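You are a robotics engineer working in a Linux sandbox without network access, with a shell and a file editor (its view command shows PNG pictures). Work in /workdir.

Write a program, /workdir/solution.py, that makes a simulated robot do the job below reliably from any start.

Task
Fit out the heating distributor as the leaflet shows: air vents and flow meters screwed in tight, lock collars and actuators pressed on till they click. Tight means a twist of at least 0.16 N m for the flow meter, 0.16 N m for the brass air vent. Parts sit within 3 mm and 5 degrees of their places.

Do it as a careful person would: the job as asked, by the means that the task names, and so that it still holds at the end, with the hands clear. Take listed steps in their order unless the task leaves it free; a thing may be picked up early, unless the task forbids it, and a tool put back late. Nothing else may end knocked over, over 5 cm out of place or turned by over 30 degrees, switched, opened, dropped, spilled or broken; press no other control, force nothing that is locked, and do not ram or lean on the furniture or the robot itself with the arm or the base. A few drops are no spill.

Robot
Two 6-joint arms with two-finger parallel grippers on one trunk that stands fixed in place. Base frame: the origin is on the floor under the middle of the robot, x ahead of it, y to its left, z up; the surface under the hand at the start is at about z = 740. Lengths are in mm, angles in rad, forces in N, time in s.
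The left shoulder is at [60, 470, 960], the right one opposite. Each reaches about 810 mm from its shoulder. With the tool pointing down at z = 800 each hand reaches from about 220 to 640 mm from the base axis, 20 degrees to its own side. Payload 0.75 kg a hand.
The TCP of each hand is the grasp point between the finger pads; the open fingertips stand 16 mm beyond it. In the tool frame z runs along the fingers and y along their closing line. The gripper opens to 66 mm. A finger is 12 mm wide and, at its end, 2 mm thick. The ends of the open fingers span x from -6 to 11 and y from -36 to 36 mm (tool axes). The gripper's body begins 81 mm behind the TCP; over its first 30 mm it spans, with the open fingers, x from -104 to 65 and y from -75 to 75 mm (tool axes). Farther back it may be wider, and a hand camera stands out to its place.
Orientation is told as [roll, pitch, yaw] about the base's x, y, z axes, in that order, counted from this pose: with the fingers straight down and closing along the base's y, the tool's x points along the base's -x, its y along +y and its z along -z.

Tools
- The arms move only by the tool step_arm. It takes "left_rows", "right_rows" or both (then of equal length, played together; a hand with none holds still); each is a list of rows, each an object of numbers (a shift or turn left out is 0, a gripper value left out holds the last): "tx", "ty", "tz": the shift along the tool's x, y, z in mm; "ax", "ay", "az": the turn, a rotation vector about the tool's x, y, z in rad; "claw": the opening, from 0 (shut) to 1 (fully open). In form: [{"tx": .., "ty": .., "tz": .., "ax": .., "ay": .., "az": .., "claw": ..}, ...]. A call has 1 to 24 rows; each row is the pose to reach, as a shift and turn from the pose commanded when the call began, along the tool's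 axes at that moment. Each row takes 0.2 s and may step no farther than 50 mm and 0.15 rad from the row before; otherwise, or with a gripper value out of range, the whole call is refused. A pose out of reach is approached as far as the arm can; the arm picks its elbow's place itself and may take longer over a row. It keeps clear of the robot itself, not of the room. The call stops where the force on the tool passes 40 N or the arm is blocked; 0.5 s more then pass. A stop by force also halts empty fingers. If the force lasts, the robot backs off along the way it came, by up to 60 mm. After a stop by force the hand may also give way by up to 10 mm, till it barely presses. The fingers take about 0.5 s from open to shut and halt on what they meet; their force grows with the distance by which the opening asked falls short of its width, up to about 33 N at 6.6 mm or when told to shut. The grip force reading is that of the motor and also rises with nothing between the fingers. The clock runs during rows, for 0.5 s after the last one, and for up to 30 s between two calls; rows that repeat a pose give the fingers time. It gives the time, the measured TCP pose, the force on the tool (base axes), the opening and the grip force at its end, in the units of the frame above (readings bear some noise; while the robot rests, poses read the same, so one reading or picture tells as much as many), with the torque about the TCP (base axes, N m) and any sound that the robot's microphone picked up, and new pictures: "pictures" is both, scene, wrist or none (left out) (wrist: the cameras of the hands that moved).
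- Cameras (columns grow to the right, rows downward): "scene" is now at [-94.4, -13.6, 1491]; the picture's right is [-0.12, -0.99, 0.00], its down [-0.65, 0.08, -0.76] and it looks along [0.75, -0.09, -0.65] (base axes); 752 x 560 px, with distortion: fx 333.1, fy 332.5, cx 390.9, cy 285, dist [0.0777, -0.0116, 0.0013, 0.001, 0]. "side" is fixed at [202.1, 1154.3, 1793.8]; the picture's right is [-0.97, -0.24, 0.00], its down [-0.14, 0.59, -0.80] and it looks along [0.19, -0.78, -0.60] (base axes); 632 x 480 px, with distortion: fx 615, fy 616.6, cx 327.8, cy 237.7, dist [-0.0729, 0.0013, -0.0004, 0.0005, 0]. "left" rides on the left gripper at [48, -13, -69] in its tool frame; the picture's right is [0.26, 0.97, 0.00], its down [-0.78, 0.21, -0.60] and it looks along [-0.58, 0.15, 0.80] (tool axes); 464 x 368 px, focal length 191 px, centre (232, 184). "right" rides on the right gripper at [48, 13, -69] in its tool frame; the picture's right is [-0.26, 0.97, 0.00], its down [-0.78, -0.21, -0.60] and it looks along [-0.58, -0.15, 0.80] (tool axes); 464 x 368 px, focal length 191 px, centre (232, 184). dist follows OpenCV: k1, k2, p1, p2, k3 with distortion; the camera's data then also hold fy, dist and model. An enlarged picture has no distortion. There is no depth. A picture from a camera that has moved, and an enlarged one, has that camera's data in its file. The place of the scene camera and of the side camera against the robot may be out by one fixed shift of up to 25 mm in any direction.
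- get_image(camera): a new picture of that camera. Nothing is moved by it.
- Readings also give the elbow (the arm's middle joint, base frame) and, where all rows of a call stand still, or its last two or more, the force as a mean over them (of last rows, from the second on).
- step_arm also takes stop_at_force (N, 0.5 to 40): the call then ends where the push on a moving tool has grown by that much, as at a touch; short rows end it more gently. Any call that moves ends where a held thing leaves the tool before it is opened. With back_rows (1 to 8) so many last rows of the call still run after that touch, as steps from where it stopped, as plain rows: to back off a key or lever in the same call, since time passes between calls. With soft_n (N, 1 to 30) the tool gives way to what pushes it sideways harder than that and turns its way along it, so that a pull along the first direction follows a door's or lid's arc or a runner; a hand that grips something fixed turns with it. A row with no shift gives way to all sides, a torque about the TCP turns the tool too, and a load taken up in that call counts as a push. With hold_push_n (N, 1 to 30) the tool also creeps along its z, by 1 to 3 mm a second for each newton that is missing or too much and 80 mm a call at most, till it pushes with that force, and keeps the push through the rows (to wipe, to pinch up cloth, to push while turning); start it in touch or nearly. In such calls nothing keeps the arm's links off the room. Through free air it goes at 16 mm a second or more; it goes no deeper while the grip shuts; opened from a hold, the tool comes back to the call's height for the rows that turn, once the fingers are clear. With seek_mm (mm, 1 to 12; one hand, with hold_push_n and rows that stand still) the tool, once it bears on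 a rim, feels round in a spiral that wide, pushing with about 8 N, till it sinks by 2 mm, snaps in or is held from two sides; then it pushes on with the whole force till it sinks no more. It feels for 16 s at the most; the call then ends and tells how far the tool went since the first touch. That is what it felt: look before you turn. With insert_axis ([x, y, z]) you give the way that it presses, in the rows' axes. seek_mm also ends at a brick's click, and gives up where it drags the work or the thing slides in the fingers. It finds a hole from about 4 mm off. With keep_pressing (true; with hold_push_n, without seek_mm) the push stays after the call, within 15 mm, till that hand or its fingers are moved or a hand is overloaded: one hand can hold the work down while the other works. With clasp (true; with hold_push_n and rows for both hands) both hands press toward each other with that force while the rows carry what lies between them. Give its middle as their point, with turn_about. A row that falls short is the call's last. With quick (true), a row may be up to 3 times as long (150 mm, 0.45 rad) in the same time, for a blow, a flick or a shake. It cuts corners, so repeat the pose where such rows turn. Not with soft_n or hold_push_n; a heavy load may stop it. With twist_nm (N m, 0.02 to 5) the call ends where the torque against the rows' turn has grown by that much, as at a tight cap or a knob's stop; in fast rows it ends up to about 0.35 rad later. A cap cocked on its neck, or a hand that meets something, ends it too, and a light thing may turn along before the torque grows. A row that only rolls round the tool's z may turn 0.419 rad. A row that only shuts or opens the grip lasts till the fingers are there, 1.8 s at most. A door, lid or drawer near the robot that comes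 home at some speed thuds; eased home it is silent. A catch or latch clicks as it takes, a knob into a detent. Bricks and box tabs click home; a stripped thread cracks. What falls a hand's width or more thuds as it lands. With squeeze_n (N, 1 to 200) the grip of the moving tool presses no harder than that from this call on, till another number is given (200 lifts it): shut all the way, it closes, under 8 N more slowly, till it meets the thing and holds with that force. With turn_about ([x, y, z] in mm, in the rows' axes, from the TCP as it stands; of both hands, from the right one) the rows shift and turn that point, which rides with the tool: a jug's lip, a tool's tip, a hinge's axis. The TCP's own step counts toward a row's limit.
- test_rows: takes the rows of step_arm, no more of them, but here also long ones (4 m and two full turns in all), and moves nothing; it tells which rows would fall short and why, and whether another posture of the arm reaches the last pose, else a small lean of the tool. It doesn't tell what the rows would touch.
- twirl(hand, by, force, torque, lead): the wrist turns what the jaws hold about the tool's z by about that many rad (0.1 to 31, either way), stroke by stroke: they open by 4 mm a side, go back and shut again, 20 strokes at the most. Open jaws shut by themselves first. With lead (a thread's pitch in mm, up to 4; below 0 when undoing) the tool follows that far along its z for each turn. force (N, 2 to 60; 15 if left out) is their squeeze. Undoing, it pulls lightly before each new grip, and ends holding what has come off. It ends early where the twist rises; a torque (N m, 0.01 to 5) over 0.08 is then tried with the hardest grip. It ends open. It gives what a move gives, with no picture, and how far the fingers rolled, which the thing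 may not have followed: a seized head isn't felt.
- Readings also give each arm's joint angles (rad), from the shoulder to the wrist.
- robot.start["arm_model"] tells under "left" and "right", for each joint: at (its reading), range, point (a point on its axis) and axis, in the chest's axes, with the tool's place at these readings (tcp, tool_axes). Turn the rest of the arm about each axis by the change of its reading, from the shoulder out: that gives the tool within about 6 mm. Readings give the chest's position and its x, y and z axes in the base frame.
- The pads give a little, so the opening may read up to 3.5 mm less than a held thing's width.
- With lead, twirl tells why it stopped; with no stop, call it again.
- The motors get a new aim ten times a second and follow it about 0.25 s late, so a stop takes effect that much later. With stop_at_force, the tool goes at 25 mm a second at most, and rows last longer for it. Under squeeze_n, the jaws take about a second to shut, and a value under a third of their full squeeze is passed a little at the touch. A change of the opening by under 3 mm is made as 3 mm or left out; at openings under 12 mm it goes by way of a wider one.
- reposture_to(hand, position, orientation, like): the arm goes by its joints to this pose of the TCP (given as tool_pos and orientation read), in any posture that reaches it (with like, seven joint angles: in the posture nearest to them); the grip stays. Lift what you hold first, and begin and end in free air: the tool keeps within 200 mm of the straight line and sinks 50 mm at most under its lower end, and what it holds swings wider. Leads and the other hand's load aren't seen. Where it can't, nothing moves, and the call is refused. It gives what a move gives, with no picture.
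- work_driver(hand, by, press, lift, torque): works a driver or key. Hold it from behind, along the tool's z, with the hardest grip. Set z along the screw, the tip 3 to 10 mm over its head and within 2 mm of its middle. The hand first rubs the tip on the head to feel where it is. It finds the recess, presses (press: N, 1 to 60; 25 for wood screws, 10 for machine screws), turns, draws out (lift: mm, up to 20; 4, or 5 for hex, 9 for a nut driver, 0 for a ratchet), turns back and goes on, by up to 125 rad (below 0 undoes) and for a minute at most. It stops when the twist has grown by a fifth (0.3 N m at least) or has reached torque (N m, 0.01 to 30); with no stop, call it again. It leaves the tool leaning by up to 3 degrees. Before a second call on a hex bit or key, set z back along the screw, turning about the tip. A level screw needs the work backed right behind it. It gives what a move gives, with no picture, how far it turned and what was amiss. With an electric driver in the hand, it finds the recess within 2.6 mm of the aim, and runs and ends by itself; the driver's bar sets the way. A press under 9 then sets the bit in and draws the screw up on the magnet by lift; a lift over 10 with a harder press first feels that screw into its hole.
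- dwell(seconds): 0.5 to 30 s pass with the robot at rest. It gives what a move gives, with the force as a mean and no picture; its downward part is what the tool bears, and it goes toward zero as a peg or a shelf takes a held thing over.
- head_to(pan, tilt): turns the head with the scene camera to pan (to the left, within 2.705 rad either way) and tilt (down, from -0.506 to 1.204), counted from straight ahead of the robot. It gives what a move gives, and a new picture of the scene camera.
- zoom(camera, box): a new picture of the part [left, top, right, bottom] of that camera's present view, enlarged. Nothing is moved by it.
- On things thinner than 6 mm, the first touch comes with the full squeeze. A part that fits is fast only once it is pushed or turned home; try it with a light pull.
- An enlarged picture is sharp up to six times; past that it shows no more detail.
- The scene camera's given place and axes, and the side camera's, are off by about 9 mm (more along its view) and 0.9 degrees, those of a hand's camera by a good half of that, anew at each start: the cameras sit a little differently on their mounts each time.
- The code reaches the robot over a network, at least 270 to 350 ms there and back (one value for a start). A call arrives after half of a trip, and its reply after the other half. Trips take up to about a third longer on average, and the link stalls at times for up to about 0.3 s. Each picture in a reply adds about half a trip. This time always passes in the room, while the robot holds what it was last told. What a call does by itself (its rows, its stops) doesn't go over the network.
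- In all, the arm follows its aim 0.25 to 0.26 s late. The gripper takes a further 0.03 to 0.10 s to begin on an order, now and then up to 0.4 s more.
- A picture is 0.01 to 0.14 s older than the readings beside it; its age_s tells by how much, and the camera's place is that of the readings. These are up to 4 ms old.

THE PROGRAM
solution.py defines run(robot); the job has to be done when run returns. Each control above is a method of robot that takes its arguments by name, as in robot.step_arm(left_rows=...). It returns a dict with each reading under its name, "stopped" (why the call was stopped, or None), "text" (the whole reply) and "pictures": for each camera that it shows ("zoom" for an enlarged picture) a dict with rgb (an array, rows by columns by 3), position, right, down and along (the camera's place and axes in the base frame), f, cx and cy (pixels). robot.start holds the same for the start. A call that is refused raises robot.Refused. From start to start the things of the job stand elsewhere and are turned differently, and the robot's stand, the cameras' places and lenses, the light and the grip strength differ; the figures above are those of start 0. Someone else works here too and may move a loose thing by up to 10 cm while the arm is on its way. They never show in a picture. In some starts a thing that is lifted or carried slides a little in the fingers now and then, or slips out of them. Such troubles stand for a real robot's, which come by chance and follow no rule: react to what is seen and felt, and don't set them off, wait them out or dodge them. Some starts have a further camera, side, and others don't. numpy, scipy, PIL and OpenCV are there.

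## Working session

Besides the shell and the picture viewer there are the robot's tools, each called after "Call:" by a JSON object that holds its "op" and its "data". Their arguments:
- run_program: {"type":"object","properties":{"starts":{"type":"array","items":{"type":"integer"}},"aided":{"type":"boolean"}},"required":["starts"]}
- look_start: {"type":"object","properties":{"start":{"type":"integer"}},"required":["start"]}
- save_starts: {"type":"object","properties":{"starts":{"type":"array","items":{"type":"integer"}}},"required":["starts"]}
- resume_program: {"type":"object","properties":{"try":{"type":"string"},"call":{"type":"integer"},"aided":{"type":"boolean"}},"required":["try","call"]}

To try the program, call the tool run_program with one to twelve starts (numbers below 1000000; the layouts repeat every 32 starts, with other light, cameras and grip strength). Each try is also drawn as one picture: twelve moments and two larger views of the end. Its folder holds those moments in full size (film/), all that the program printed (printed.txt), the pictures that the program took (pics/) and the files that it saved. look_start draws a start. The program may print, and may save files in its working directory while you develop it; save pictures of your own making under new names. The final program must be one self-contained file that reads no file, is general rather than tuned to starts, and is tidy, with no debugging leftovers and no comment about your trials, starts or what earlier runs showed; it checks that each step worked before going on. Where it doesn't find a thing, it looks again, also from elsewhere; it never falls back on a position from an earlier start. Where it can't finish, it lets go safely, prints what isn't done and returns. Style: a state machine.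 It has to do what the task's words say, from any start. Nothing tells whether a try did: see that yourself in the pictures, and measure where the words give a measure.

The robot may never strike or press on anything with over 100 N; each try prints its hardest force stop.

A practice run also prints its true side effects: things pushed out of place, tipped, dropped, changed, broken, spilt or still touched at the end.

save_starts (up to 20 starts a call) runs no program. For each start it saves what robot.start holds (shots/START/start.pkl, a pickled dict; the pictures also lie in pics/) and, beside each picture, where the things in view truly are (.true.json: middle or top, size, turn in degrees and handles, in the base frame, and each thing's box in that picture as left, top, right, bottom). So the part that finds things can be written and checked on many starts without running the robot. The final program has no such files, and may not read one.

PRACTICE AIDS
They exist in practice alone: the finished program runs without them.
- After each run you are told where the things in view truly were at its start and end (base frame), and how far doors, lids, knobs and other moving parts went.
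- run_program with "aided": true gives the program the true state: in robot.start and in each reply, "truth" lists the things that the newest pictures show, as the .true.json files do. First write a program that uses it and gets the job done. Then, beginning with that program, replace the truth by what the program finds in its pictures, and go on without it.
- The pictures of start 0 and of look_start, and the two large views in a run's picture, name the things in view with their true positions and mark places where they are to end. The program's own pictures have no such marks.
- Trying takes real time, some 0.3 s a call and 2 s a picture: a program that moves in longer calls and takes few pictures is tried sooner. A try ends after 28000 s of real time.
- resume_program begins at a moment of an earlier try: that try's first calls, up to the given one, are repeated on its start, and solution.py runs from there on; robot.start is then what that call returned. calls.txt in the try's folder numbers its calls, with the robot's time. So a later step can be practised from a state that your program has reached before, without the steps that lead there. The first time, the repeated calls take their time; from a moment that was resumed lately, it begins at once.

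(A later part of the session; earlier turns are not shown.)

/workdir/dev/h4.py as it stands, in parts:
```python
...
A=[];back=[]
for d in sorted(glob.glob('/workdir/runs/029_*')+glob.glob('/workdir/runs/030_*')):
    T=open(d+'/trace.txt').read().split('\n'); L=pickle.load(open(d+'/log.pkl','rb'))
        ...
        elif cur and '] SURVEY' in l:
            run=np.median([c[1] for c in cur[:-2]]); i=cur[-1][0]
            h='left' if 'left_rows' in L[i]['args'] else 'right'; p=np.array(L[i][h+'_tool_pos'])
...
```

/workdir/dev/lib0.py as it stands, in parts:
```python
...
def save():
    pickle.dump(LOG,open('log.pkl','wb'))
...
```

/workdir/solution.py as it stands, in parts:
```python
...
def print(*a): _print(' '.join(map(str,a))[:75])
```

```bash
cd /workdir/dev; awk '{k=substr($1,2)+0} k>=380 && k<=735' ../runs/031_start111/trace.txt | sed 's/  */ /g' | cut -c1-120 | grep -v "torque grew" | head -120
```

```text
[380] hold 0.52 w 24.4 tip [ 0.7 0.1 17.7] tilt [-0.2 0.2] TRUE d[-0.4 0.5 -0.1] tilt 2 yaw -101.0
[381] settled [-1. -0.8 0.7]
[382] lower True [ 0.5 0.1 -0.2] to 0.0 F[-3.1 1. 5.4] Tz 0.08
[383] bearings True 0.39 n744 [ 0. -0. 0.3]
[384] hold 0.53 w 24.4 tip [ 0.5 0.1 17.9] tilt [-1.3 0.4] TRUE d[-1. 0.2 0.6] tilt 0 yaw -102.0
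[385] stroke 50 False 0.2 w 24.4 F[-10.4 10.7 3.7] Tz 0.13 [0.6 0.2 0.7]
[388] fasten l t0.80 h-50±35 m7.2
[388] SCREW t=872 cpu=116
[391] bearings True 0.42 n778 [ 0.3 0.5 -0.1]
[393] bearings True 0.39 n789 [ 0.1 -0.2 0.4]
[393] find 0.10 n134 [-0.1 0.1 3.1] TRUE d[-0. 0. 4.] tilt 0 yaw -153.0
[393] height 6.6 TRUE d[-0. 0. 7.5] tilt 0 yaw -153.0
[397] stroke 71 False 0.2 w 24.4 F[-16.1 16. 7.9] Tz 0.1 [ 1.6 0.5 -0.7]
[402] stroke 72 False 0.2 w 24.4 F[-13.5 14.7 5.3] Tz 0.18 [ 1.4 -0.2 -0.8]
[407] stroke 72 False 0.2 w 24.4 F[-15.6 17.8 7.7] Tz 0.13 [1.5 0.8 0. ]
[412] stroke 72 False 0.2 w 24.4 F[-15.7 14.9 4. ] Tz 0.24 [1.4 0.9 1.7]
[417] stroke 71 False 0.2 w 24.4 F[-13.4 11.4 -0.9] Tz 0.18 [ 1.2 0.8 -1.8]
[422] stroke 72 False 0.2 w 24.4 F[-13.2 11.7 -0.2] Tz 0.17 [ 1. 0.7 -1.4]
[427] stroke 71 False 0.2 w 24.4 F[-11.5 10.5 2. ] Tz 0.16 [1.1 0. 0.1]
[432] stroke 72 False 0.2 w 24.4 F[-16.8 16.9 1.6] Tz 0.18 [ 1.5 1.3 -1.6]
[437] stroke 71 False 0.2 w 24.4 F[-12.2 10.8 0.4] Tz 0.15 [ 1.3 0.5 -0.4]
[442] stroke 72 False 0.2 w 24.4 F[-14.4 13.7 1.2] Tz 0.17 [ 1.2 0.7 -0.4]
[447] stroke 71 False 0.2 w 24.4 F[-12.7 10.5 2.4] Tz 0.12 [ 1.2 -0.2 2. ]
[452] stroke 71 False 0.2 w 24.4 F[-10.6 8. 0. ] Tz 0.23 [ 1. 0.4 -0.6]
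[457] stroke 70 False 0.2 w 24.4 F[-8.7 6.3 0.2] Tz 0.18 [0.9 0. 1. ]
[462] stroke 71 False 0.2 w 24.4 F[-11.7 11.5 0.3] Tz 0.17 [ 0.9 1.8 -2.1]
[467] stroke 71 False 0.2 w 24.4 F[-13.7 13.3 0.7] Tz 0.18 [1.2 0.8 0.1]
[472] stroke 71 False 0.2 w 24.4 F[-10.4 6.5 -2.2] Tz 0.21 [ 1.1 0.5 -0.5]
[477] >> stopped in row 11 (left hand): the force on the tool passed its limit at 40 N (the readings are from after the 
[477] stroke 48 True 0.2 w 24.4 F[ 2.8 -0.7 5.7] Tz -0.1 [-1.3 0.2 -1.8]
[482] stroke 70 False 0.3 w 24.4 F[-18.2 17.3 2.2] Tz 0.11 [1.4 0.8 0.6]
[487] stroke 70 False 0.3 w 24.4 F[-11.4 7.7 -1.3] Tz 0.2 [ 0.9 0.4 -0. ]
[492] stroke 69 False 0.3 w 24.4 F[-13.7 12.1 1. ] Tz 0.25 [ 1.2 -0.3 0.1]
[497] stroke 69 False 0.3 w 24.4 F[-14.3 12. -0.7] Tz 0.29 [ 1.2 0. -0.2]
[502] stroke 70 False 0.3 w 24.4 F[-16.6 15.1 2.7] Tz 0.32 [1.1 0.8 0.9]
[507] stroke 69 False 0.3 w 24.4 F[-12.3 11.1 0.8] Tz 0.36 [ 1.1 1.3 -0.6]
[512] stroke 70 False 0.3 w 24.4 F[-14.4 13.2 1.1] Tz 0.3 [ 1.2 -0.5 0.8]
[517] stroke 70 False 0.3 w 24.4 F[-13.3 12.5 0.7] Tz 0.47 [1.2 0.5 0.1]
[522] stroke 69 False 0.3 w 24.4 F[-13.7 10.1 -1.1] Tz 0.29 [1.1 0.8 0.1]
[527] stroke 69 False 0.3 w 24.4 F[-14.2 12.5 0.9] Tz 0.43 [ 1.1 0.8 -0.7]
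[532] stroke 70 False 0.3 w 24.4 F[-14.6 12.5 0.6] Tz 0.32 [1.3 0.1 0.4]
[537] stroke 69 False 0.3 w 24.4 F[-13.7 13.2 1.3] Tz 0.32 [ 1.3 -0.3 0.5]
[542] stroke 70 False 0.3 w 24.4 F[-16.3 12. 0.6] Tz 0.27 [1. 1.7 0.1]
[547] stroke 69 False 0.3 w 24.4 F[-13. 10.6 -0.1] Tz 0.3 [ 1.1 0.2 -1.8]
[552] stroke 69 False 0.3 w 24.4 F[-14.7 11.1 -1.8] Tz 0.28 [1.2 1. 0.5]
[557] stroke 69 False 0.3 w 24.4 F[-14.4 12.8 2.1] Tz 0.27 [ 1.3 -0.6 0.6]
[562] stroke 70 False 0.3 w 24.4 F[-14.8 13. 0.6] Tz 0.23 [ 1.1 2.6 -1.7]
[567] stroke 70 False 0.3 w 24.4 F[-13.8 11.4 0. ] Tz 0.28 [ 1.5 -0.3 -1. ]
[572] stroke 69 False 0.3 w 24.4 F[-15.7 12.2 2.7] Tz 0.33 [1.2 0.5 2.5]
[577] stroke 69 False 0.3 w 24.4 F[-14.3 13.1 0.5] Tz 0.3 [ 1.2 0. -1.9]
[582] stroke 69 False 0.3 w 24.4 F[-14.8 12.4 -0.7] Tz 0.24 [ 0.9 -0. 0.6]
[587] stroke 69 False 0.3 w 24.4 F[-13.2 8.5 0.6] Tz 0.31 [ 1.2 -1.3 2.2]
[592] stroke 69 False 0.3 w 24.4 F[-15.1 12.6 -0.4] Tz 0.29 [ 1.1 -0.2 -0.8]
[597] stroke 70 False 0.3 w 24.4 F[-14. 13.7 -0.3] Tz 0.33 [ 1.1 3. -1.4]
[602] stroke 69 False 0.3 w 24.4 F[-15.3 11.9 0.5] Tz 0.29 [1. 2.7 0.8]
[607] stroke 69 False 0.3 w 24.4 F[-14.1 13. 3. ] Tz 0.25 [1.1 0.7 1.8]
[612] stroke 69 False 0.3 w 24.4 F[-14. 11.8 0.7] Tz 0.41 [ 1. 2. -0.7]
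[617] stroke 70 False 0.3 w 24.4 F[-14. 11.9 1.7] Tz 0.25 [1. 1.7 0.5]
[622] stroke 69 False 0.3 w 24.4 F[-13.2 11.4 0. ] Tz 0.27 [ 1.1 0.5 -1.3]
[627] stroke 69 False 0.3 w 24.4 F[-15.3 11.5 0.1] Tz 0.25 [ 1.3 -1.1 0.2]
[632] stroke 69 False 0.3 w 24.4 F[-15.4 12.4 0.8] Tz 0.25 [ 1.4 0.1 -0.7]
[637] stroke 70 False 0.3 w 24.4 F[-12.7 11.7 -0.2] Tz 0.36 [ 1. -0. -0.1]
[642] stroke 69 False 0.3 w 24.4 F[-13.5 11.2 2.1] Tz 0.3 [0.8 1.9 0.1]
[647] stroke 69 False 0.3 w 24.4 F[-14.5 12.8 0.8] Tz 0.29 [1.1 2. 0.6]
[649] SETBACK the flow meter does not get tight
[649] RECOVER t=1426 cpu=119
[652] SURVEY t=1430 cpu=119
[657] loose met[537 198] met[572 247] col[ 403 -292] col[ 507 -214] col[ 399 -382] act[ 572 -206] act[ 718 -416] act[ 58
[657] CHOOSE t=1441 cpu=123
[657] fasten r t0.20 h80±25 m6.8
[657] SCREW t=1441 cpu=125
[661] bearings True 0.39 n589 [-0.5 -1. -0.6]
[663] bearings True 0.41 n554 [ 0.8 0.1 -0.8]
[663] find 0.15 n141 [-0.1 -0.3 -3.8] TRUE d[-0. 0. -3.] tilt 0 yaw -102.0
[663] height -0.3 TRUE d[-0. 0. 0.5] tilt 0 yaw -102.0
[667] stroke 2 True 0.2 w 24.6 F[-14.4 -11.1 -5.8] Tz -0.33 [-2.1 1. -0.1]
[672] stroke 48 False 0.3 w 24.6 F[11.6 9.6 0. ] Tz 0.44 [0.2 0.1 0.1]
[677] stroke 49 False 0.3 w 24.6 F[8. 5.5 0.8] Tz 0.46 [-0.2 -0.7 -0.7]
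[682] stroke 49 False 0.3 w 24.6 F[14.3 12.3 0.6] Tz 0.46 [-0.3 -1. -1.5]
[686] bearings True 0.40 n582 [-0.1 0.1 0.5]
[686] find 0.08 n122 [ 0.1 -0.2 -4.3] TRUE d[-0. 0. -3.] tilt 0 yaw -102.0
[686] height -0.8 TRUE d[-0. 0. 0.5] tilt 0 yaw -102.0
[687] SURVEY t=1499 cpu=126
[692] loose met[537 198] met[572 247] col[ 403 -292] col[ 507 -214] col[ 399 -382] act[ 572 -206] act[ 718 -416] act[ 58
[692] CHOOSE t=1509 cpu=131
[692] move flow meter [571.6 247.2 751. ] l t0.50 h-45±0 m8.7 -> [510.5 -23.2 817.5] 8.2
[692] PICK t=1509 cpu=135
[695] find 0.08 n93 [ 1.3 0.3 -1.3] TRUE d[-0.5 0.7 0. ] tilt 0 yaw -126.0
[698] find 0.03 n146 [ 1.3 -0.3 1.8] TRUE d[-1.7 0.3 1.3] tilt 0 yaw -126.0
[701] closed 24.4 F[0.4 0.4 6.3] Tz -0.08
[704] hold 0.52 w 24.4 tip [ 2.2 0.1 16.4] tilt [-0.9 0.7] TRUE d[-1.7 0.5 1.4] tilt 0 yaw -124.0
[704] PUT t=1536 cpu=137
[707] bearings True 0.42 n1045 [-0.6 -0.3 0.9]
[708] hold 0.53 w 24.4 tip [ 2.3 0.1 16.4] tilt [-0.6 -0.6] TRUE d[-0.5 -0. 0.6] tilt 1 yaw -100.0
[709] settled [0.2 0.5 1.7]
[710] bearings True 0.44 n1005 [-0.5 0.2 -2.5]
[711] hold 0.54 w 24.4 tip [ 2.3 0.1 16.4] tilt [-0.2 -0.3] TRUE d[ 0.2 0.2 -1.3] tilt 1 yaw -100.0
[713] settled [ 1.1 -0.8 -3.4]
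[715] circle [ 1.2 -0.6 7. ] F[-13.2 16.6 -0.9] Tz -0.05
[716] circle [-0. -0. 5.8] F[-6.9 8.8 1.7] Tz 0.06
[716] lower False [-0. -0. 5.8] to 0.0 F[-6.9 8.8 1.7] Tz 0.06
[717] bearings True 0.43 n1008 [ 0.4 -0.2 1.1]
[718] hold 0.51 w 24.4 tip [ 2.7 0.1 16.3] tilt [-0.3 0.2] TRUE d[0.1 0.1 0.6] tilt 1 yaw -100.0
[718] SETBACK the flow meter does not go in
[718] RECOVER t=1562 cpu=140
[720] PUT t=1566 cpu=140
[723] bearings True 0.43 n845 [0.2 0.2 0.2]
[724] hold 0.50 w 24.4 tip [ 2.6 0.1 16.4] tilt [-0.1 -0.3] TRUE d[ 0. -0.6 1. ] tilt 1 yaw -121.0
[725] settled [ 0.7 -0.6 1.8]
[726] bearings True 0.44 n846 [ 0. 0. -0.5]
[727] hold 0.52 w 24.4 tip [ 2.6 0.1 16.4] tilt [-0.3 0. ] TRUE d[ 0.1 0.6 -0.3] tilt 1 yaw -121.0
[728] settled [ 0.1 -0.6 -0.8]
[729] lower True [ 0.1 0.5 -0.5] to 0.0 F[ 1.3 -1.6 7.1] Tz 0.06
[730] bearings True 0.42 n767 [ 0. -0.1 0.3]
[731] hold 0.49 w 24.4 tip [ 2.1 0.1 16.7] tilt [-0.4 0.3] TRUE d[-0.6 0.1 1. ] tilt 0 yaw -120.0
[732] stroke 41 False 0.2 w 24.4 F[-13.4 12.1 2.2] Tz 0.09 [0.5 0.1 0.8]
[734] fasten l t0.60 h-65±25 m7.2
[734] SCREW t=1587 cpu=145
```

```bash
cd /workdir/runs; for d in 0[12][0-9]_* 03[0-9]_*; do [ -f $d/trace.txt ] || continue; grep -q DROP $d/trace.txt && continue; n=$(grep -c "SETBACK.*\(left the tool\|between the fingers\)" $d/trace.txt); echo "$d $n"; done > /tmp/slips.txt; wc -l < /tmp/slips.txt; awk '$2>0' /tmp/slips.txt | while read d n; do awk -v d=$d '/\] (PICK|PUT|SCREW|RECOVER|PRESS) t=/{st=$2; t=$3} /SETBACK.*(left the tool|between the fingers)/{ if(!p++) {s=$0; sub(/.*SETBACK the /,"",s); sub(/was stopped: stopped /,"",s); print d,st,t,substr(s,1,52)} }' $d/trace.txt; done
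```

```text
90
017_start1 PUT t=260 air vent is not to be made out between the fingers
017_start5 PICK t=91 air vent is not to be made out between the fingers
018_start4 PICK t=2066 right arm in row 2 (right hand): the held thing left
019_start8 PICK t=96 left arm in row 2 (left hand): the held thing left t
022_start11 PICK t=633 air vent is not to be made out between the fingers
022_start4 PUT t=193 right arm in row 9 (right hand): the held thing left
024_start49 PUT t=2160 right arm in row 6 (right hand): the held thing left
026_start43 PICK t=445 right arm in row 2 (right hand): the held thing left
029_start76 PICK t=1948 right arm in row 2 (right hand): the held thing left
030_start74 PUT t=2250 right arm in row 5 (right hand): the held thing left
031_start103 PICK t=477 air vent is not to be made out between the fingers
031_start106 PICK t=104 air vent is not between the fingers
031_start108 PUT t=563 right arm in row 9 (right hand): the held thing left
031_start109 PICK t=508 air vent is not to be made out between the fingers
```

```bash
cd /workdir/dev; cat p[0-9]_*.py > ../solution.py; cd ..; python3 -c "import solution; print('ok')"; rm -rf __pycache__; grep -nE "open\(|pickle|truth|TODO|debug|trial|start [0-9]" solution.py; head -20 solution.py; wc -l solution.py; cp solution.py dev/final1.py
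```

```text
ok
728:    def is_open(self, seat):
747:        seats = [seat for seat in self.seats if not seat.part and self.is_open(seat)]
1639:        seats = [seat for seat in world.seats if not seat.done and world.is_open(seat) and seat.effort < MOST_EFFORT]
"""Fits out the heating distributor: air vents, flow meters, lock collars, actuators, in the leaflet's order.

The scene camera finds the distributor and the parts by fitting models to their edges. The hands' cameras correct the
arms' readings against the distributor, and show each part before it is gripped and while it is held. The state machine
is the class Job, at the end of this file.
"""

import copy
import itertools
from dataclasses import dataclass, field, replace
from enum import Enum, auto

import cv2
import numpy as np
from scipy.ndimage import maximum_filter, minimum_filter1d
from scipy.spatial import ConvexHull
from scipy.spatial.transform import Rotation

# ---------------------------------------------------------------------------
# Poses: 4 x 4 matrices, or arrays of them; mm and rad
1893 solution.py
```

Call:
{"op": "run_program", "data": {"starts": [20,21,22,23,24,25,26,27,28,29,30,31], "aided": false}}

```text
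start 20: the program ran to its end; ended at 2402 s after 1144 calls; force stops 0; side effects: none; picture: runs/032_start20/film.png
truly, at the start (base frame, mm): brass air vent middle [533.0, 306.0, 787.0], turned -88.0 degrees; brass air vent middle [536.0, 236.0, 787.0], turned -88.0 degrees; flow meter middle [464.0, 328.0, 788.0], turned -88.0 degrees; flow meter middle [466.0, 268.0, 788.0], turned -88.0 degrees; flow meter middle [469.0, 209.0, 788.0], turned -88.0 degrees; red lock collar middle [451.0, -157.0, 753.0], turned -96.0 degrees; red lock collar middle [524.0, -226.0, 753.0], turned -89.0 degrees; red lock collar middle [363.0, -389.0, 753.0], turned -119.0 degrees; white valve actuator middle [591.0, -233.0, 767.0], turned -64.0 degrees; white valve actuator middle [644.0, -376.0, 767.0], turned -100.0 degrees; white valve actuator middle [544.0, -315.0, 767.0], turned -87.0 degrees; drilled wooden block middle [500.0, 270.0, 751.0], turned -88.0 degrees
truly, at the end (base frame, mm): brass air vent middle [500.0, -132.0, 847.0], turned -38.0 degrees; brass air vent middle [600.0, -132.0, 847.0], turned -43.0 degrees; flow meter middle [500.0, 45.0, 848.0], turned -33.0 degrees; flow meter middle [500.0, -10.0, 848.0], turned -25.0 degrees; flow meter middle [500.0, -65.0, 848.0], turned -132.0 degrees; red lock collar middle [500.0, 45.0, 830.0], turned -22.0 degrees; red lock collar middle [500.0, -65.0, 830.0], turned -81.0 degrees; red lock collar middle [500.0, -10.0, 830.0], turned -138.0 degrees; white valve actuator middle [600.0, -10.0, 838.0], turned -109.0 degrees; white valve actuator middle [600.0, 45.0, 838.0], turned 40.0 degrees; white valve actuator middle [600.0, -65.0, 838.0], turned -61.0 degrees
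All parts are fitted.

start 21: the program ran to its end; ended at 2318 s after 1128 calls; force stops 0; side effects: none; picture: runs/032_start21/film.png
truly, at the start (base frame, mm): brass air vent middle [543.0, 296.0, 787.0], turned -95.0 degrees; brass air vent middle [536.0, 227.0, 787.0], turned -95.0 degrees; flow meter middle [477.0, 328.0, 788.0], turned -95.0 degrees; flow meter middle [472.0, 268.0, 788.0], turned -95.0 degrees; flow meter middle [466.0, 208.0, 788.0], turned -95.0 degrees; red lock collar middle [410.0, -117.0, 753.0], turned -75.0 degrees; red lock collar middle [494.0, -248.0, 753.0], turned -85.0 degrees; red lock collar middle [491.0, -358.0, 753.0], turned -105.0 degrees; white valve actuator middle [668.0, -277.0, 767.0], turned -80.0 degrees; white valve actuator middle [596.0, -258.0, 767.0], turned -69.0 degrees; white valve actuator middle [561.0, -422.0, 767.0], turned -122.0 degrees; drilled wooden block middle [505.0, 265.0, 751.0], turned -95.0 degrees
truly, at the end (base frame, mm): brass air vent middle [500.0, -132.0, 847.0], turned -50.0 degrees; brass air vent middle [600.0, -132.0, 847.0], turned -120.0 degrees; flow meter middle [500.0, 45.0, 848.0], turned -131.0 degrees; flow meter middle [500.0, -10.0, 848.0], turned -126.0 degrees; flow meter middle [500.0, -65.0, 848.0], turned -136.0 degrees; red lock collar middle [500.0, 45.0, 830.0], turned -60.0 degrees; red lock collar middle [500.0, -10.0, 830.0], turned -103.0 degrees; red lock collar middle [500.0, -65.0, 830.0], turned -114.0 degrees; white valve actuator middle [600.0, 45.0, 838.0], turned 25.0 degrees; white valve actuator middle [600.0, -10.0, 838.0], turned -74.0 degrees; white valve actuator middle [600.0, -65.0, 838.0], turned -88.0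 degrees
All parts are fitted.

start 22: the program ran to its end; ended at 2331 s after 1198 calls; force stops 1, the hardest at 40 N; side effects: none; picture: runs/032_start22/film.png
truly, at the start (base frame, mm): brass air vent middle [650.0, 295.0, 787.0], turned -65.0 degrees; brass air vent middle [679.0, 232.0, 787.0], turned -65.0 degrees; flow meter middle [577.0, 289.0, 788.0], turned -65.0 degrees; flow meter middle [603.0, 235.0, 788.0], turned -65.0 degrees; flow meter middle [628.0, 181.0, 788.0], turned -65.0 degrees; red lock collar middle [457.0, -259.0, 753.0], turned -73.0 degrees; red lock collar middle [432.0, -325.0, 753.0], turned -83.0 degrees; red lock collar middle [428.0, -408.0, 753.0], turned -64.0 degrees; white valve actuator middle [450.0, -153.0, 767.0], turned -111.0 degrees; white valve actuator middle [576.0, -264.0, 767.0], turned -111.0 degrees; white valve actuator middle [549.0, -347.0, 767.0], turned -79.0 degrees
truly, at the end (base frame, mm): brass air vent middle [600.0, -132.0, 847.0], turned -60.0 degrees; brass air vent middle [500.0, -132.0, 847.0], turned -50.0 degrees; flow meter middle [500.0, 45.0, 848.0], turned -90.0 degrees; flow meter middle [500.0, -65.0, 848.0], turned -116.0 degrees; flow meter middle [500.0, -10.0, 848.0], turned -79.0 degrees; red lock collar middle [500.0, 45.0, 830.0], turned 13.0 degrees; red lock collar middle [500.0, -10.0, 830.0], turned 6.0 degrees; red lock collar middle [500.0, -65.0, 830.0], turned 28.0 degrees; white valve actuator middle [600.0, 45.0, 838.0], turned -127.0 degrees; white valve actuator middle [600.0, -10.0, 838.0], turned -41.0 degrees; white valve actuator middle [600.0, -65.0, 838.0], turned 27.0 degrees
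PUT: the left arm was stopped: stopped in row 5 (left hand): the force on the tool passed its limit at 40 N (the readings are from after the stop); the commanded pose is now the measured one
All parts are fitted.

start 23: the program ran to its end; ended at 2305 s after 1090 calls; force stops 0; side effects: none; picture: runs/032_start23/film.png
truly, at the start (base frame, mm): brass air vent middle [527.0, 251.0, 787.0], turned -124.0 degrees; brass air vent middle [487.0, 193.0, 787.0], turned -124.0 degrees; flow meter middle [484.0, 309.0, 788.0], turned -124.0 degrees; flow meter middle [451.0, 260.0, 788.0], turned -124.0 degrees; flow meter middle [417.0, 210.0, 788.0], turned -124.0 degrees; red lock collar middle [360.0, -176.0, 753.0], turned -64.0 degrees; red lock collar middle [484.0, -312.0, 753.0], turned -65.0 degrees; red lock collar middle [510.0, -375.0, 753.0], turned -123.0 degrees; white valve actuator middle [629.0, -239.0, 767.0], turned -95.0 degrees; white valve actuator middle [591.0, -344.0, 767.0], turned -71.0 degrees; white valve actuator middle [601.0, -413.0, 767.0], turned -78.0 degrees; drilled wooden block middle [479.0, 241.0, 751.0], turned -124.0 degrees
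truly, at the end (base frame, mm): brass air vent middle [600.0, -132.0, 847.0], turned -108.0 degrees; brass air vent middle [500.0, -132.0, 847.0], turned -104.0 degrees; flow meter middle [500.0, -65.0, 848.0], turned -74.0 degrees; flow meter middle [500.0, -10.0, 848.0], turned -80.0 degrees; flow meter middle [500.0, 45.0, 848.0], turned -56.0 degrees; red lock collar middle [500.0, -65.0, 830.0], turned -108.0 degrees; red lock collar middle [500.0, -10.0, 830.0], turned 16.0 degrees; red lock collar middle [500.0, 45.0, 830.0], turned -114.0 degrees; white valve actuator middle [600.0, 45.0, 838.0], turned -16.0 degrees; white valve actuator middle [600.0, -65.0, 838.0], turned -42.0 degrees; white valve actuator middle [600.0, -10.0, 838.0], turned -68.0 degrees
PICK: the lock collar is not where it was seen
All parts are fitted.

start 24: the program ran to its end; ended at 2381 s after 1132 calls; force stops 0; side effects: none; picture: runs/032_start24/film.png
truly, at the start (base frame, mm): brass air vent middle [471.0, 287.0, 787.0], turned -58.0 degrees; brass air vent middle [508.0, 228.0, 787.0], turned -58.0 degrees; flow meter middle [400.0, 272.0, 788.0], turned -58.0 degrees; flow meter middle [432.0, 221.0, 788.0], turned -58.0 degrees; flow meter middle [464.0, 170.0, 788.0], turned -58.0 degrees; red lock collar middle [430.0, -148.0, 753.0], turned -124.0 degrees; red lock collar middle [471.0, -343.0, 753.0], turned -99.0 degrees; red lock collar middle [473.0, -433.0, 753.0], turned -81.0 degrees; white valve actuator middle [612.0, -254.0, 767.0], turned -58.0 degrees; white valve actuator middle [662.0, -328.0, 767.0], turned -89.0 degrees; white valve actuator middle [579.0, -338.0, 767.0], turned -83.0 degrees; drilled wooden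 block middle [461.0, 239.0, 751.0], turned -58.0 degrees
truly, at the end (base frame, mm): brass air vent middle [500.0, -132.0, 847.0], turned -23.0 degrees; brass air vent middle [600.0, -132.0, 847.0], turned -9.0 degrees; flow meter middle [500.0, 45.0, 848.0], turned -84.0 degrees; flow meter middle [500.0, -65.0, 848.0], turned -112.0 degrees; flow meter middle [500.0, -10.0, 848.0], turned -72.0 degrees; red lock collar middle [500.0, 45.0, 830.0], turned -59.0 degrees; red lock collar middle [500.0, -10.0, 830.0], turned -18.0 degrees; red lock collar middle [500.0, -65.0, 830.0], turned 11.0 degrees; white valve actuator middle [600.0, -10.0, 838.0], turned 3.0 degrees; white valve actuator middle [600.0, 45.0, 838.0], turned -85.0 degrees; white valve actuator middle [600.0, -65.0, 838.0], turned 38.0 degrees
All parts are fitted.

start 25: the program ran to its end; ended at 2773 s after 1291 calls; force stops 0; side effects: none; picture: runs/032_start25/film.png
truly, at the start (base frame, mm): brass air vent middle [522.0, 257.0, 787.0], turned -94.0 degrees; brass air vent middle [517.0, 187.0, 787.0], turned -94.0 degrees; flow meter middle [456.0, 287.0, 788.0], turned -94.0 degrees; flow meter middle [452.0, 227.0, 788.0], turned -94.0 degrees; flow meter middle [447.0, 167.0, 788.0], turned -94.0 degrees; red lock collar middle [352.0, -159.0, 753.0], turned -120.0 degrees; red lock collar middle [420.0, -309.0, 753.0], turned -86.0 degrees; red lock collar middle [507.0, -314.0, 753.0], turned -102.0 degrees; white valve actuator middle [652.0, -288.0, 767.0], turned -96.0 degrees; white valve actuator middle [582.0, -259.0, 767.0], turned -65.0 degrees; white valve actuator middle [578.0, -430.0, 767.0], turned -82.0 degrees; drilled wooden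 block middle [486.0, 224.0, 751.0], turned -94.0 degrees
truly, at the end (base frame, mm): brass air vent middle [500.0, -132.0, 847.0], turned -103.0 degrees; brass air vent middle [600.0, -132.0, 847.0], turned -120.0 degrees; flow meter middle [500.0, 45.0, 848.0], turned -40.0 degrees; flow meter middle [500.0, -10.0, 848.0], turned -120.0 degrees; flow meter middle [500.0, -65.0, 848.0], turned -125.0 degrees; red lock collar middle [500.0, 45.0, 830.0], turned -98.0 degrees; red lock collar middle [500.0, -65.0, 830.0], turned -117.0 degrees; red lock collar middle [500.0, -10.0, 830.0], turned -100.0 degrees; white valve actuator middle [600.0, 45.0, 838.0], turned -73.0 degrees; white valve actuator middle [600.0, -10.0, 838.0], turned -64.0 degrees; white valve actuator middle [600.0, -65.0, 838.0], turned 33.0 degrees
All parts are fitted.

start 26: the program ran to its end; ended at 2423 s after 1142 calls; force stops 0; side effects: none; picture: runs/032_start26/film.png
truly, at the start (base frame, mm): brass air vent middle [607.0, 301.0, 787.0], turned -111.0 degrees; brass air vent middle [583.0, 236.0, 787.0], turned -111.0 degrees; flow meter middle [552.0, 349.0, 788.0], turned -111.0 degrees; flow meter middle [531.0, 293.0, 788.0], turned -111.0 degrees; flow meter middle [510.0, 236.0, 788.0], turned -111.0 degrees; red lock collar middle [416.0, -232.0, 753.0], turned -128.0 degrees; red lock collar middle [571.0, -241.0, 753.0], turned -85.0 degrees; red lock collar middle [527.0, -332.0, 753.0], turned -98.0 degrees; white valve actuator middle [638.0, -266.0, 767.0], turned -124.0 degrees; white valve actuator middle [603.0, -341.0, 767.0], turned -88.0 degrees; white valve actuator middle [686.0, -431.0, 767.0], turned -62.0 degrees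; drilled wooden block middle [563.0, 281.0, 751.0], turned -111.0 degrees
truly, at the end (base frame, mm): brass air vent middle [500.0, -132.0, 847.0], turned -106.0 degrees; brass air vent middle [600.0, -132.0, 847.0], turned -95.0 degrees; flow meter middle [500.0, -10.0, 848.0], turned -70.0 degrees; flow meter middle [500.0, 45.0, 848.0], turned -62.0 degrees; flow meter middle [500.0, -65.0, 848.0], turned -146.0 degrees; red lock collar middle [500.0, -65.0, 830.0], turned -156.0 degrees; red lock collar middle [500.0, -10.0, 830.0], turned -61.0 degrees; red lock collar middle [500.0, 45.0, 830.0], turned -83.0 degrees; white valve actuator middle [600.0, -10.0, 838.0], turned -124.0 degrees; white valve actuator middle [600.0, -65.0, 838.0], turned -58.0 degrees; white valve actuator middle [600.0, 45.0, 838.0], turned 57.0 degrees
All parts are fitted.

start 27: the program ran to its end; ended at 2444 s after 1125 calls; force stops 0; side effects: none; picture: runs/032_start27/film.png
truly, at the start (base frame, mm): brass air vent middle [613.0, 349.0, 787.0], turned -58.0 degrees; brass air vent middle [650.0, 289.0, 787.0], turned -58.0 degrees; flow meter middle [542.0, 334.0, 788.0], turned -58.0 degrees; flow meter middle [574.0, 283.0, 788.0], turned -58.0 degrees; flow meter middle [605.0, 232.0, 788.0], turned -58.0 degrees; red lock collar middle [480.0, -219.0, 753.0], turned -110.0 degrees; red lock collar middle [404.0, -294.0, 753.0], turned -85.0 degrees; red lock collar middle [396.0, -391.0, 753.0], turned -82.0 degrees; white valve actuator middle [594.0, -218.0, 767.0], turned -117.0 degrees; white valve actuator middle [564.0, -304.0, 767.0], turned -71.0 degrees; white valve actuator middle [491.0, -459.0, 767.0], turned -83.0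 degrees
truly, at the end (base frame, mm): brass air vent middle [500.0, -132.0, 847.0], turned -53.0 degrees; brass air vent middle [600.0, -132.0, 847.0], turned -48.0 degrees; flow meter middle [500.0, 45.0, 848.0], turned -89.0 degrees; flow meter middle [500.0, -10.0, 848.0], turned -19.0 degrees; flow meter middle [500.0, -65.0, 848.0], turned -113.0 degrees; red lock collar middle [500.0, 45.0, 830.0], turned -109.0 degrees; red lock collar middle [500.0, -10.0, 830.0], turned -111.0 degrees; red lock collar middle [500.0, -65.0, 830.0], turned -96.0 degrees; white valve actuator middle [600.0, 45.0, 838.0], turned -26.0 degrees; white valve actuator middle [600.0, -10.0, 838.0], turned -71.0 degrees; white valve actuator middle [600.0, -65.0, 838.0], turned -62.0 degrees
All parts are fitted.

start 28: the program ran to its end; ended at 2467 s after 1152 calls; force stops 0; side effects: none; picture: runs/032_start28/film.png
truly, at the start (base frame, mm): brass air vent middle [638.0, 347.0, 787.0], turned -60.0 degrees; brass air vent middle [674.0, 287.0, 787.0], turned -60.0 degrees; flow meter middle [567.0, 334.0, 788.0], turned -60.0 degrees; flow meter middle [598.0, 282.0, 788.0], turned -60.0 degrees; flow meter middle [628.0, 231.0, 788.0], turned -60.0 degrees; red lock collar middle [491.0, -264.0, 753.0], turned -82.0 degrees; red lock collar middle [433.0, -332.0, 753.0], turned -120.0 degrees; red lock collar middle [493.0, -403.0, 753.0], turned -87.0 degrees; white valve actuator middle [584.0, -190.0, 767.0], turned -57.0 degrees; white valve actuator middle [563.0, -288.0, 767.0], turned -81.0 degrees; white valve actuator middle [561.0, -363.0, 767.0], turned -104.0 degrees
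truly, at the end (base frame, mm): brass air vent middle [600.0, -132.0, 847.0], turned -55.0 degrees; brass air vent middle [500.0, -132.0, 847.0], turned -49.0 degrees; flow meter middle [500.0, 45.0, 848.0], turned -20.0 degrees; flow meter middle [500.0, -10.0, 848.0], turned -25.0 degrees; flow meter middle [500.0, -65.0, 848.0], turned -121.0 degrees; red lock collar middle [500.0, 45.0, 830.0], turned -2.0 degrees; red lock collar middle [500.0, -65.0, 830.0], turned -47.0 degrees; red lock collar middle [500.0, -10.0, 830.0], turned 3.0 degrees; white valve actuator middle [600.0, 45.0, 838.0], turned -57.0 degrees; white valve actuator middle [600.0, -10.0, 838.0], turned -15.0 degrees; white valve actuator middle [600.0, -65.0, 838.0], turned 1.0 degrees
All parts are fitted.

start 29: the program ran to its end; ended at 2278 s after 1119 calls; force stops 0; side effects: none; picture: runs/032_start29/film.png
truly, at the start (base frame, mm): brass air vent middle [617.0, 337.0, 787.0], turned -109.0 degrees; brass air vent middle [594.0, 271.0, 787.0], turned -109.0 degrees; flow meter middle [561.0, 383.0, 788.0], turned -109.0 degrees; flow meter middle [541.0, 326.0, 788.0], turned -109.0 degrees; flow meter middle [522.0, 270.0, 788.0], turned -109.0 degrees; red lock collar middle [562.0, -194.0, 753.0], turned -70.0 degrees; red lock collar middle [450.0, -264.0, 753.0], turned -84.0 degrees; red lock collar middle [565.0, -456.0, 753.0], turned -95.0 degrees; white valve actuator middle [446.0, -177.0, 767.0], turned -125.0 degrees; white valve actuator middle [640.0, -281.0, 767.0], turned -102.0 degrees; white valve actuator middle [697.0, -371.0, 767.0], turned -118.0 degrees
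truly, at the end (base frame, mm): brass air vent middle [600.0, -132.0, 847.0], turned -89.0 degrees; brass air vent middle [500.0, -132.0, 847.0], turned -75.0 degrees; flow meter middle [500.0, -65.0, 848.0], turned -89.0 degrees; flow meter middle [500.0, -10.0, 848.0], turned -72.0 degrees; flow meter middle [500.0, 45.0, 848.0], turned -67.0 degrees; red lock collar middle [500.0, 45.0, 830.0], turned -72.0 degrees; red lock collar middle [500.0, -65.0, 830.0], turned -121.0 degrees; red lock collar middle [500.0, -10.0, 830.0], turned 0.0 degrees; white valve actuator middle [600.0, -65.0, 838.0], turned -40.0 degrees; white valve actuator middle [600.0, -10.0, 838.0], turned -31.0 degrees; white valve actuator middle [600.0, 45.0, 838.0], turned 9.0 degrees
All parts are fitted.

start 30: the program ran to its end; ended at 2326 s after 1107 calls; force stops 0; side effects: none; picture: runs/032_start30/film.png
truly, at the start (base frame, mm): brass air vent middle [450.0, 294.0, 787.0], turned -114.0 degrees; brass air vent middle [422.0, 231.0, 787.0], turned -114.0 degrees; flow meter middle [398.0, 345.0, 788.0], turned -114.0 degrees; flow meter middle [374.0, 290.0, 788.0], turned -114.0 degrees; flow meter middle [349.0, 235.0, 788.0], turned -114.0 degrees; red lock collar middle [423.0, -171.0, 753.0], turned -85.0 degrees; red lock collar middle [396.0, -268.0, 753.0], turned -79.0 degrees; red lock collar middle [470.0, -379.0, 753.0], turned -125.0 degrees; white valve actuator middle [592.0, -210.0, 767.0], turned -111.0 degrees; white valve actuator middle [607.0, -284.0, 767.0], turned -95.0 degrees; white valve actuator middle [544.0, -412.0, 767.0], turned -90.0 degrees; drilled wooden block middle [405.0, 276.0, 751.0], turned -114.0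 degrees
truly, at the end (base frame, mm): brass air vent middle [500.0, -132.0, 847.0], turned -49.0 degrees; brass air vent middle [600.0, -132.0, 847.0], turned -144.0 degrees; flow meter middle [500.0, 45.0, 848.0], turned -163.0 degrees; flow meter middle [500.0, -10.0, 848.0], turned -158.0 degrees; flow meter middle [500.0, -65.0, 848.0], turned -158.0 degrees; red lock collar middle [500.0, 45.0, 830.0], turned -17.0 degrees; red lock collar middle [500.0, -65.0, 830.0], turned -18.0 degrees; red lock collar middle [500.0, -10.0, 830.0], turned -40.0 degrees; white valve actuator middle [600.0, -10.0, 838.0], turned -116.0 degrees; white valve actuator middle [600.0, 45.0, 838.0], turned -101.0 degrees; white valve actuator middle [600.0, -65.0, 838.0], turned 85.0 degrees; drilled wooden block middle [405.0, 275.0, 751.0], turned -113.0 degrees
All parts are fitted.

start 31: the program ran to its end; ended at 2401 s after 1198 calls; force stops 1, the hardest at 40 N; side effects: none; picture: runs/032_start31/film.png
truly, at the start (base frame, mm): brass air vent middle [653.0, 279.0, 787.0], turned -114.0 degrees; brass air vent middle [625.0, 215.0, 787.0], turned -114.0 degrees; flow meter middle [600.0, 329.0, 788.0], turned -114.0 degrees; flow meter middle [576.0, 274.0, 788.0], turned -114.0 degrees; flow meter middle [552.0, 219.0, 788.0], turned -114.0 degrees; red lock collar middle [421.0, -197.0, 753.0], turned -115.0 degrees; red lock collar middle [442.0, -330.0, 753.0], turned -71.0 degrees; red lock collar middle [466.0, -408.0, 753.0], turned -120.0 degrees; white valve actuator middle [572.0, -255.0, 767.0], turned -120.0 degrees; white valve actuator middle [554.0, -341.0, 767.0], turned -100.0 degrees; white valve actuator middle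 [712.0, -403.0, 767.0], turned -82.0 degrees
truly, at the end (base frame, mm): brass air vent middle [500.0, -132.0, 847.0], turned -104.0 degrees; brass air vent middle [600.0, -132.0, 847.0], turned -119.0 degrees; flow meter middle [500.0, -65.0, 848.0], turned -108.0 degrees; flow meter middle [500.0, -10.0, 848.0], turned -78.0 degrees; flow meter middle [500.0, 45.0, 848.0], turned -69.0 degrees; red lock collar middle [500.0, 45.0, 830.0], turned -49.0 degrees; red lock collar middle [500.0, -65.0, 830.0], turned 3.0 degrees; red lock collar middle [500.0, -10.0, 830.0], turned -25.0 degrees; white valve actuator middle [600.0, -10.0, 838.0], turned -55.0 degrees; white valve actuator middle [600.0, -65.0, 838.0], turned 4.0 degrees; white valve actuator middle [600.0, 45.0, 838.0], turned -33.0 degrees
PUT: the left arm was stopped: stopped in row 6 (left hand): the force on the tool passed its limit at 40 N (the readings are from after the stop); the commanded pose is now the measured one
PUT: the actuator does not go in
All parts are fitted.
```

```bash
cd /workdir; cmp solution.py dev/final1.py && echo "solution.py is the tested file"; ls runs/032_start25 runs/032_start25/film | head -40; ls runs/032_start25/pics | wc -l; sed -n 1,3p runs/032_start25/calls.txt | cut -c1-250; sed -n 100,112p runs/032_start25/calls.txt | cut -c1-250
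```

```text
solution.py is the tested file
runs/032_start25:
calls.txt
film
film.png
pics
printed.txt
solution.py

runs/032_start25/film:
00_0s.png
01_68s.png
02_154s.png
03_260s.png
04_417s.png
05_644s.png
06_1012s.png
07_1248s.png
08_1536s.png
09_1887s.png
10_2322s.png
11_2773s.png
468
1 1.2 s dwell
2 1.6 s get_image
3 7.4 s step_arm
100 281.2 s step_arm
101 286.9 s step_arm
102 289.1 s step_arm
103 290.2 s step_arm
104 290.6 s zoom
105 294.9 s step_arm
106 295.9 s step_arm
107 296.2 s zoom
108 302.8 s step_arm
109 304.0 s step_arm
110 304.3 s zoom
111 312.3 s step_arm
112 315.0 s step_arm
```

View /workdir/runs/032_start25/film.png

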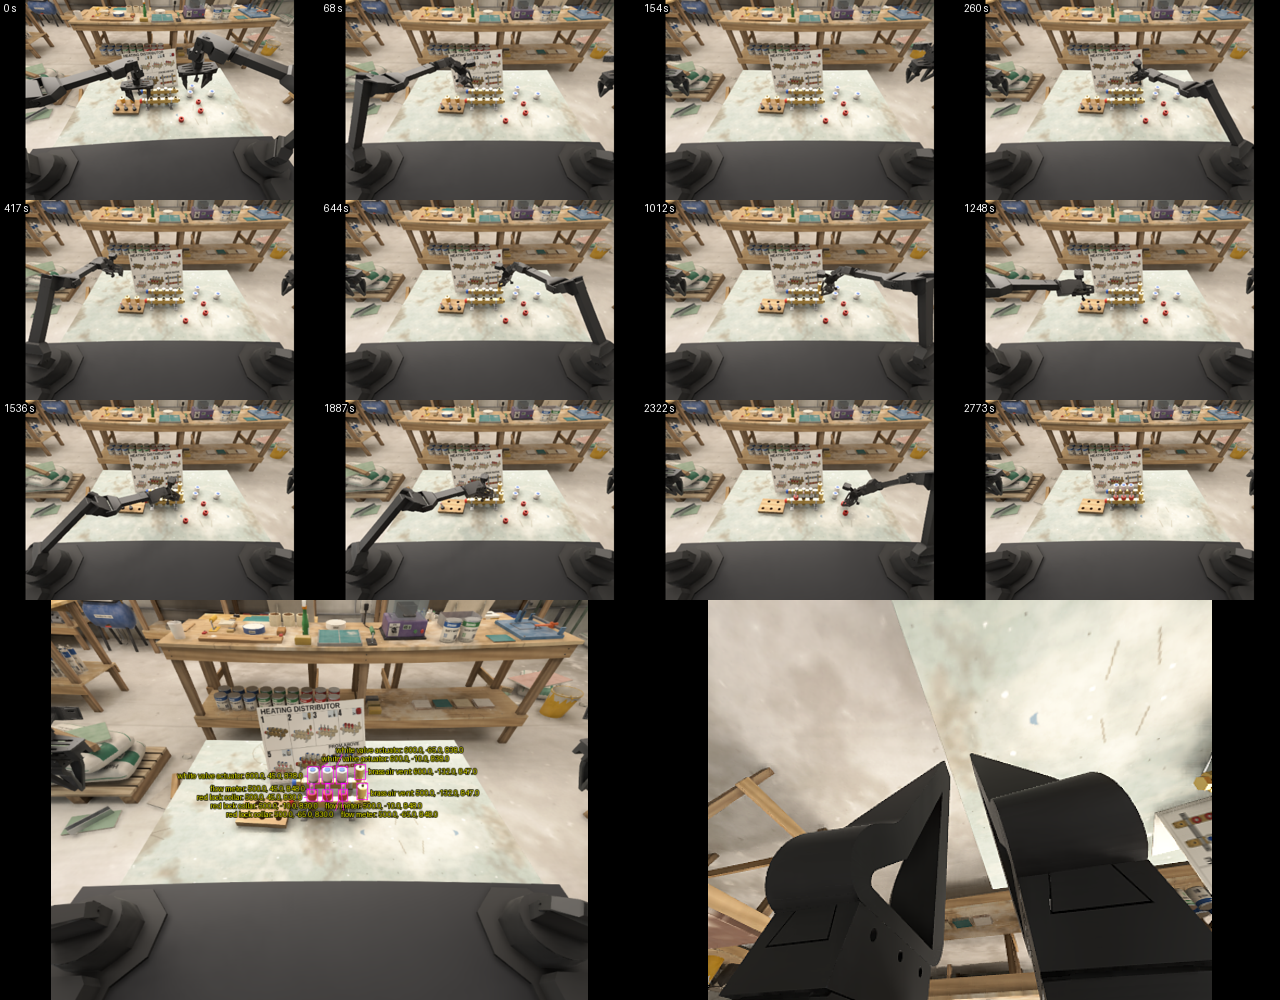

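```bash
cd /workdir/runs; python3 - <<'E'
import glob,itertools
for d in sorted(glob.glob('032_start*')):
    C=[l.split() for l in open(d+'/calls.txt') if l.strip()]
    out=[]
    for k,g in itertools.groupby(C,key=lambda c:c[3]):
        g=list(g)
        if k=='step_arm' and len(g)>30: out.append('%s-%s(%d)'%(g[0][0],g[-1][0],(len(g)-3)//5))
    print(d[4:],' '.join(out))
E
python3 - <<'E'
from PIL import Image
import glob
ims=[Image.open(d+'/film.png').crop((170,690,500,840)).resize((495,225)) for d in sorted(glob.glob('/workdir/runs/032_start*'))]
W=Image.new('RGB',(495*3,225*4))
for i,m in enumerate(ims): W.paste(m,(495*(i%3),225*(i//3)))
W.save('/workdir/dev/ends032.png')
E
```

```text
start20 107-193(16) 264-350(16) 390-546(30) 586-702(22) 741-827(16)
start21 108-194(16) 266-352(16) 393-544(29) 585-701(22) 741-827(16)
start22 106-192(16) 265-351(16) 391-582(37) 636-792(30) 833-919(16)
start23 106-192(16) 268-354(16) 397-513(22) 553-639(16) 679-765(16)
start24 105-191(16) 263-349(16) 389-535(28) 576-692(22) 732-818(16)
start25 255-341(16) 415-501(16) 541-697(30) 737-853(22) 894-980(16)
start26 107-193(16) 264-350(16) 389-545(30) 585-701(22) 743-824(15)
start27 107-193(16) 265-351(16) 392-538(28) 578-684(20) 723-809(16)
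start28 119-205(16) 278-364(16) 405-561(30) 600-716(22) 757-843(16)
start29 106-192(16) 263-349(16) 390-536(28) 575-681(20) 720-801(15)
start30 108-194(16) 267-353(16) 395-511(22) 553-669(22) 709-795(16)
start31 106-192(16) 264-350(16) 401-592(37) 632-748(22) 787-873(16)
```

View /workdir/dev/ends032.png

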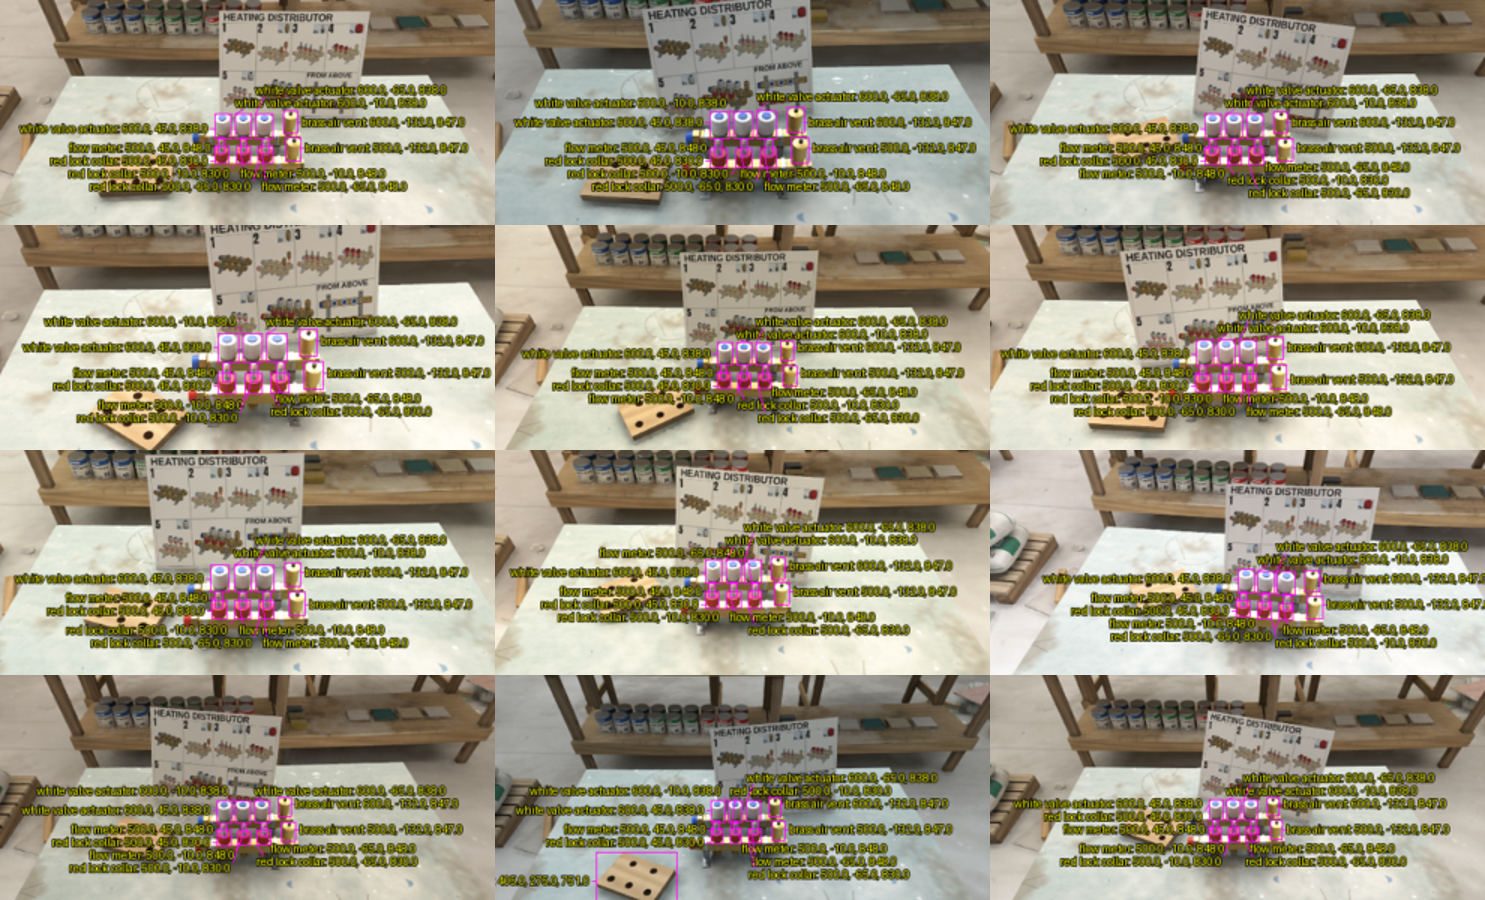

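```bash
cd /workdir/dev; sed "s#glob.glob('/workdir/runs/029_\*')+glob.glob('/workdir/runs/030_\*')#glob.glob('/workdir/runs/031_*')#; s#cur\[:-2\]#cur[:-3] or cur[:1]#" h4.py > h6.py; python3 h6.py; cmp ../solution.py ../runs/032_start31/solution.py && echo "solution.py is the file that ran"; grep -H . ../runs/032_start*/printed.txt | grep -v "All parts are fitted" | cut -c1-130; grep -l "All parts are fitted" ../runs/032_start*/printed.txt | wc -l
```

```text
60
last twist over running [0.04 0.18 0.36 0.52 0.79]
2nd last [0.05 0.21 0.37 0.51 0.79]
turn in last stroke [0. 0. 0. 0. 0.]
turn afterwards [0. 0. 0. 1. 1.]
[0.18, 0.2, 0.0, 0.0, '031_start101', 'meter']
[0.17, 0.19, 0.0, 0.0, '031_start103', 'meter']
[0.17, 0.31, 0.0, 0.0, '031_start106', 'meter']
[0.04, 0.05, 0.0, 0.0, '031_start111', 'meter']
solution.py is the file that ran
../runs/032_start22/printed.txt:PUT: the left arm was stopped: stopped in row 5 (left hand): the force on the tool passed its limi
../runs/032_start23/printed.txt:PICK: the lock collar is not where it was seen
../runs/032_start31/printed.txt:PUT: the left arm was stopped: stopped in row 6 (left hand): the force on the tool passed its limi
../runs/032_start31/printed.txt:PUT: the actuator does not go in
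12
```

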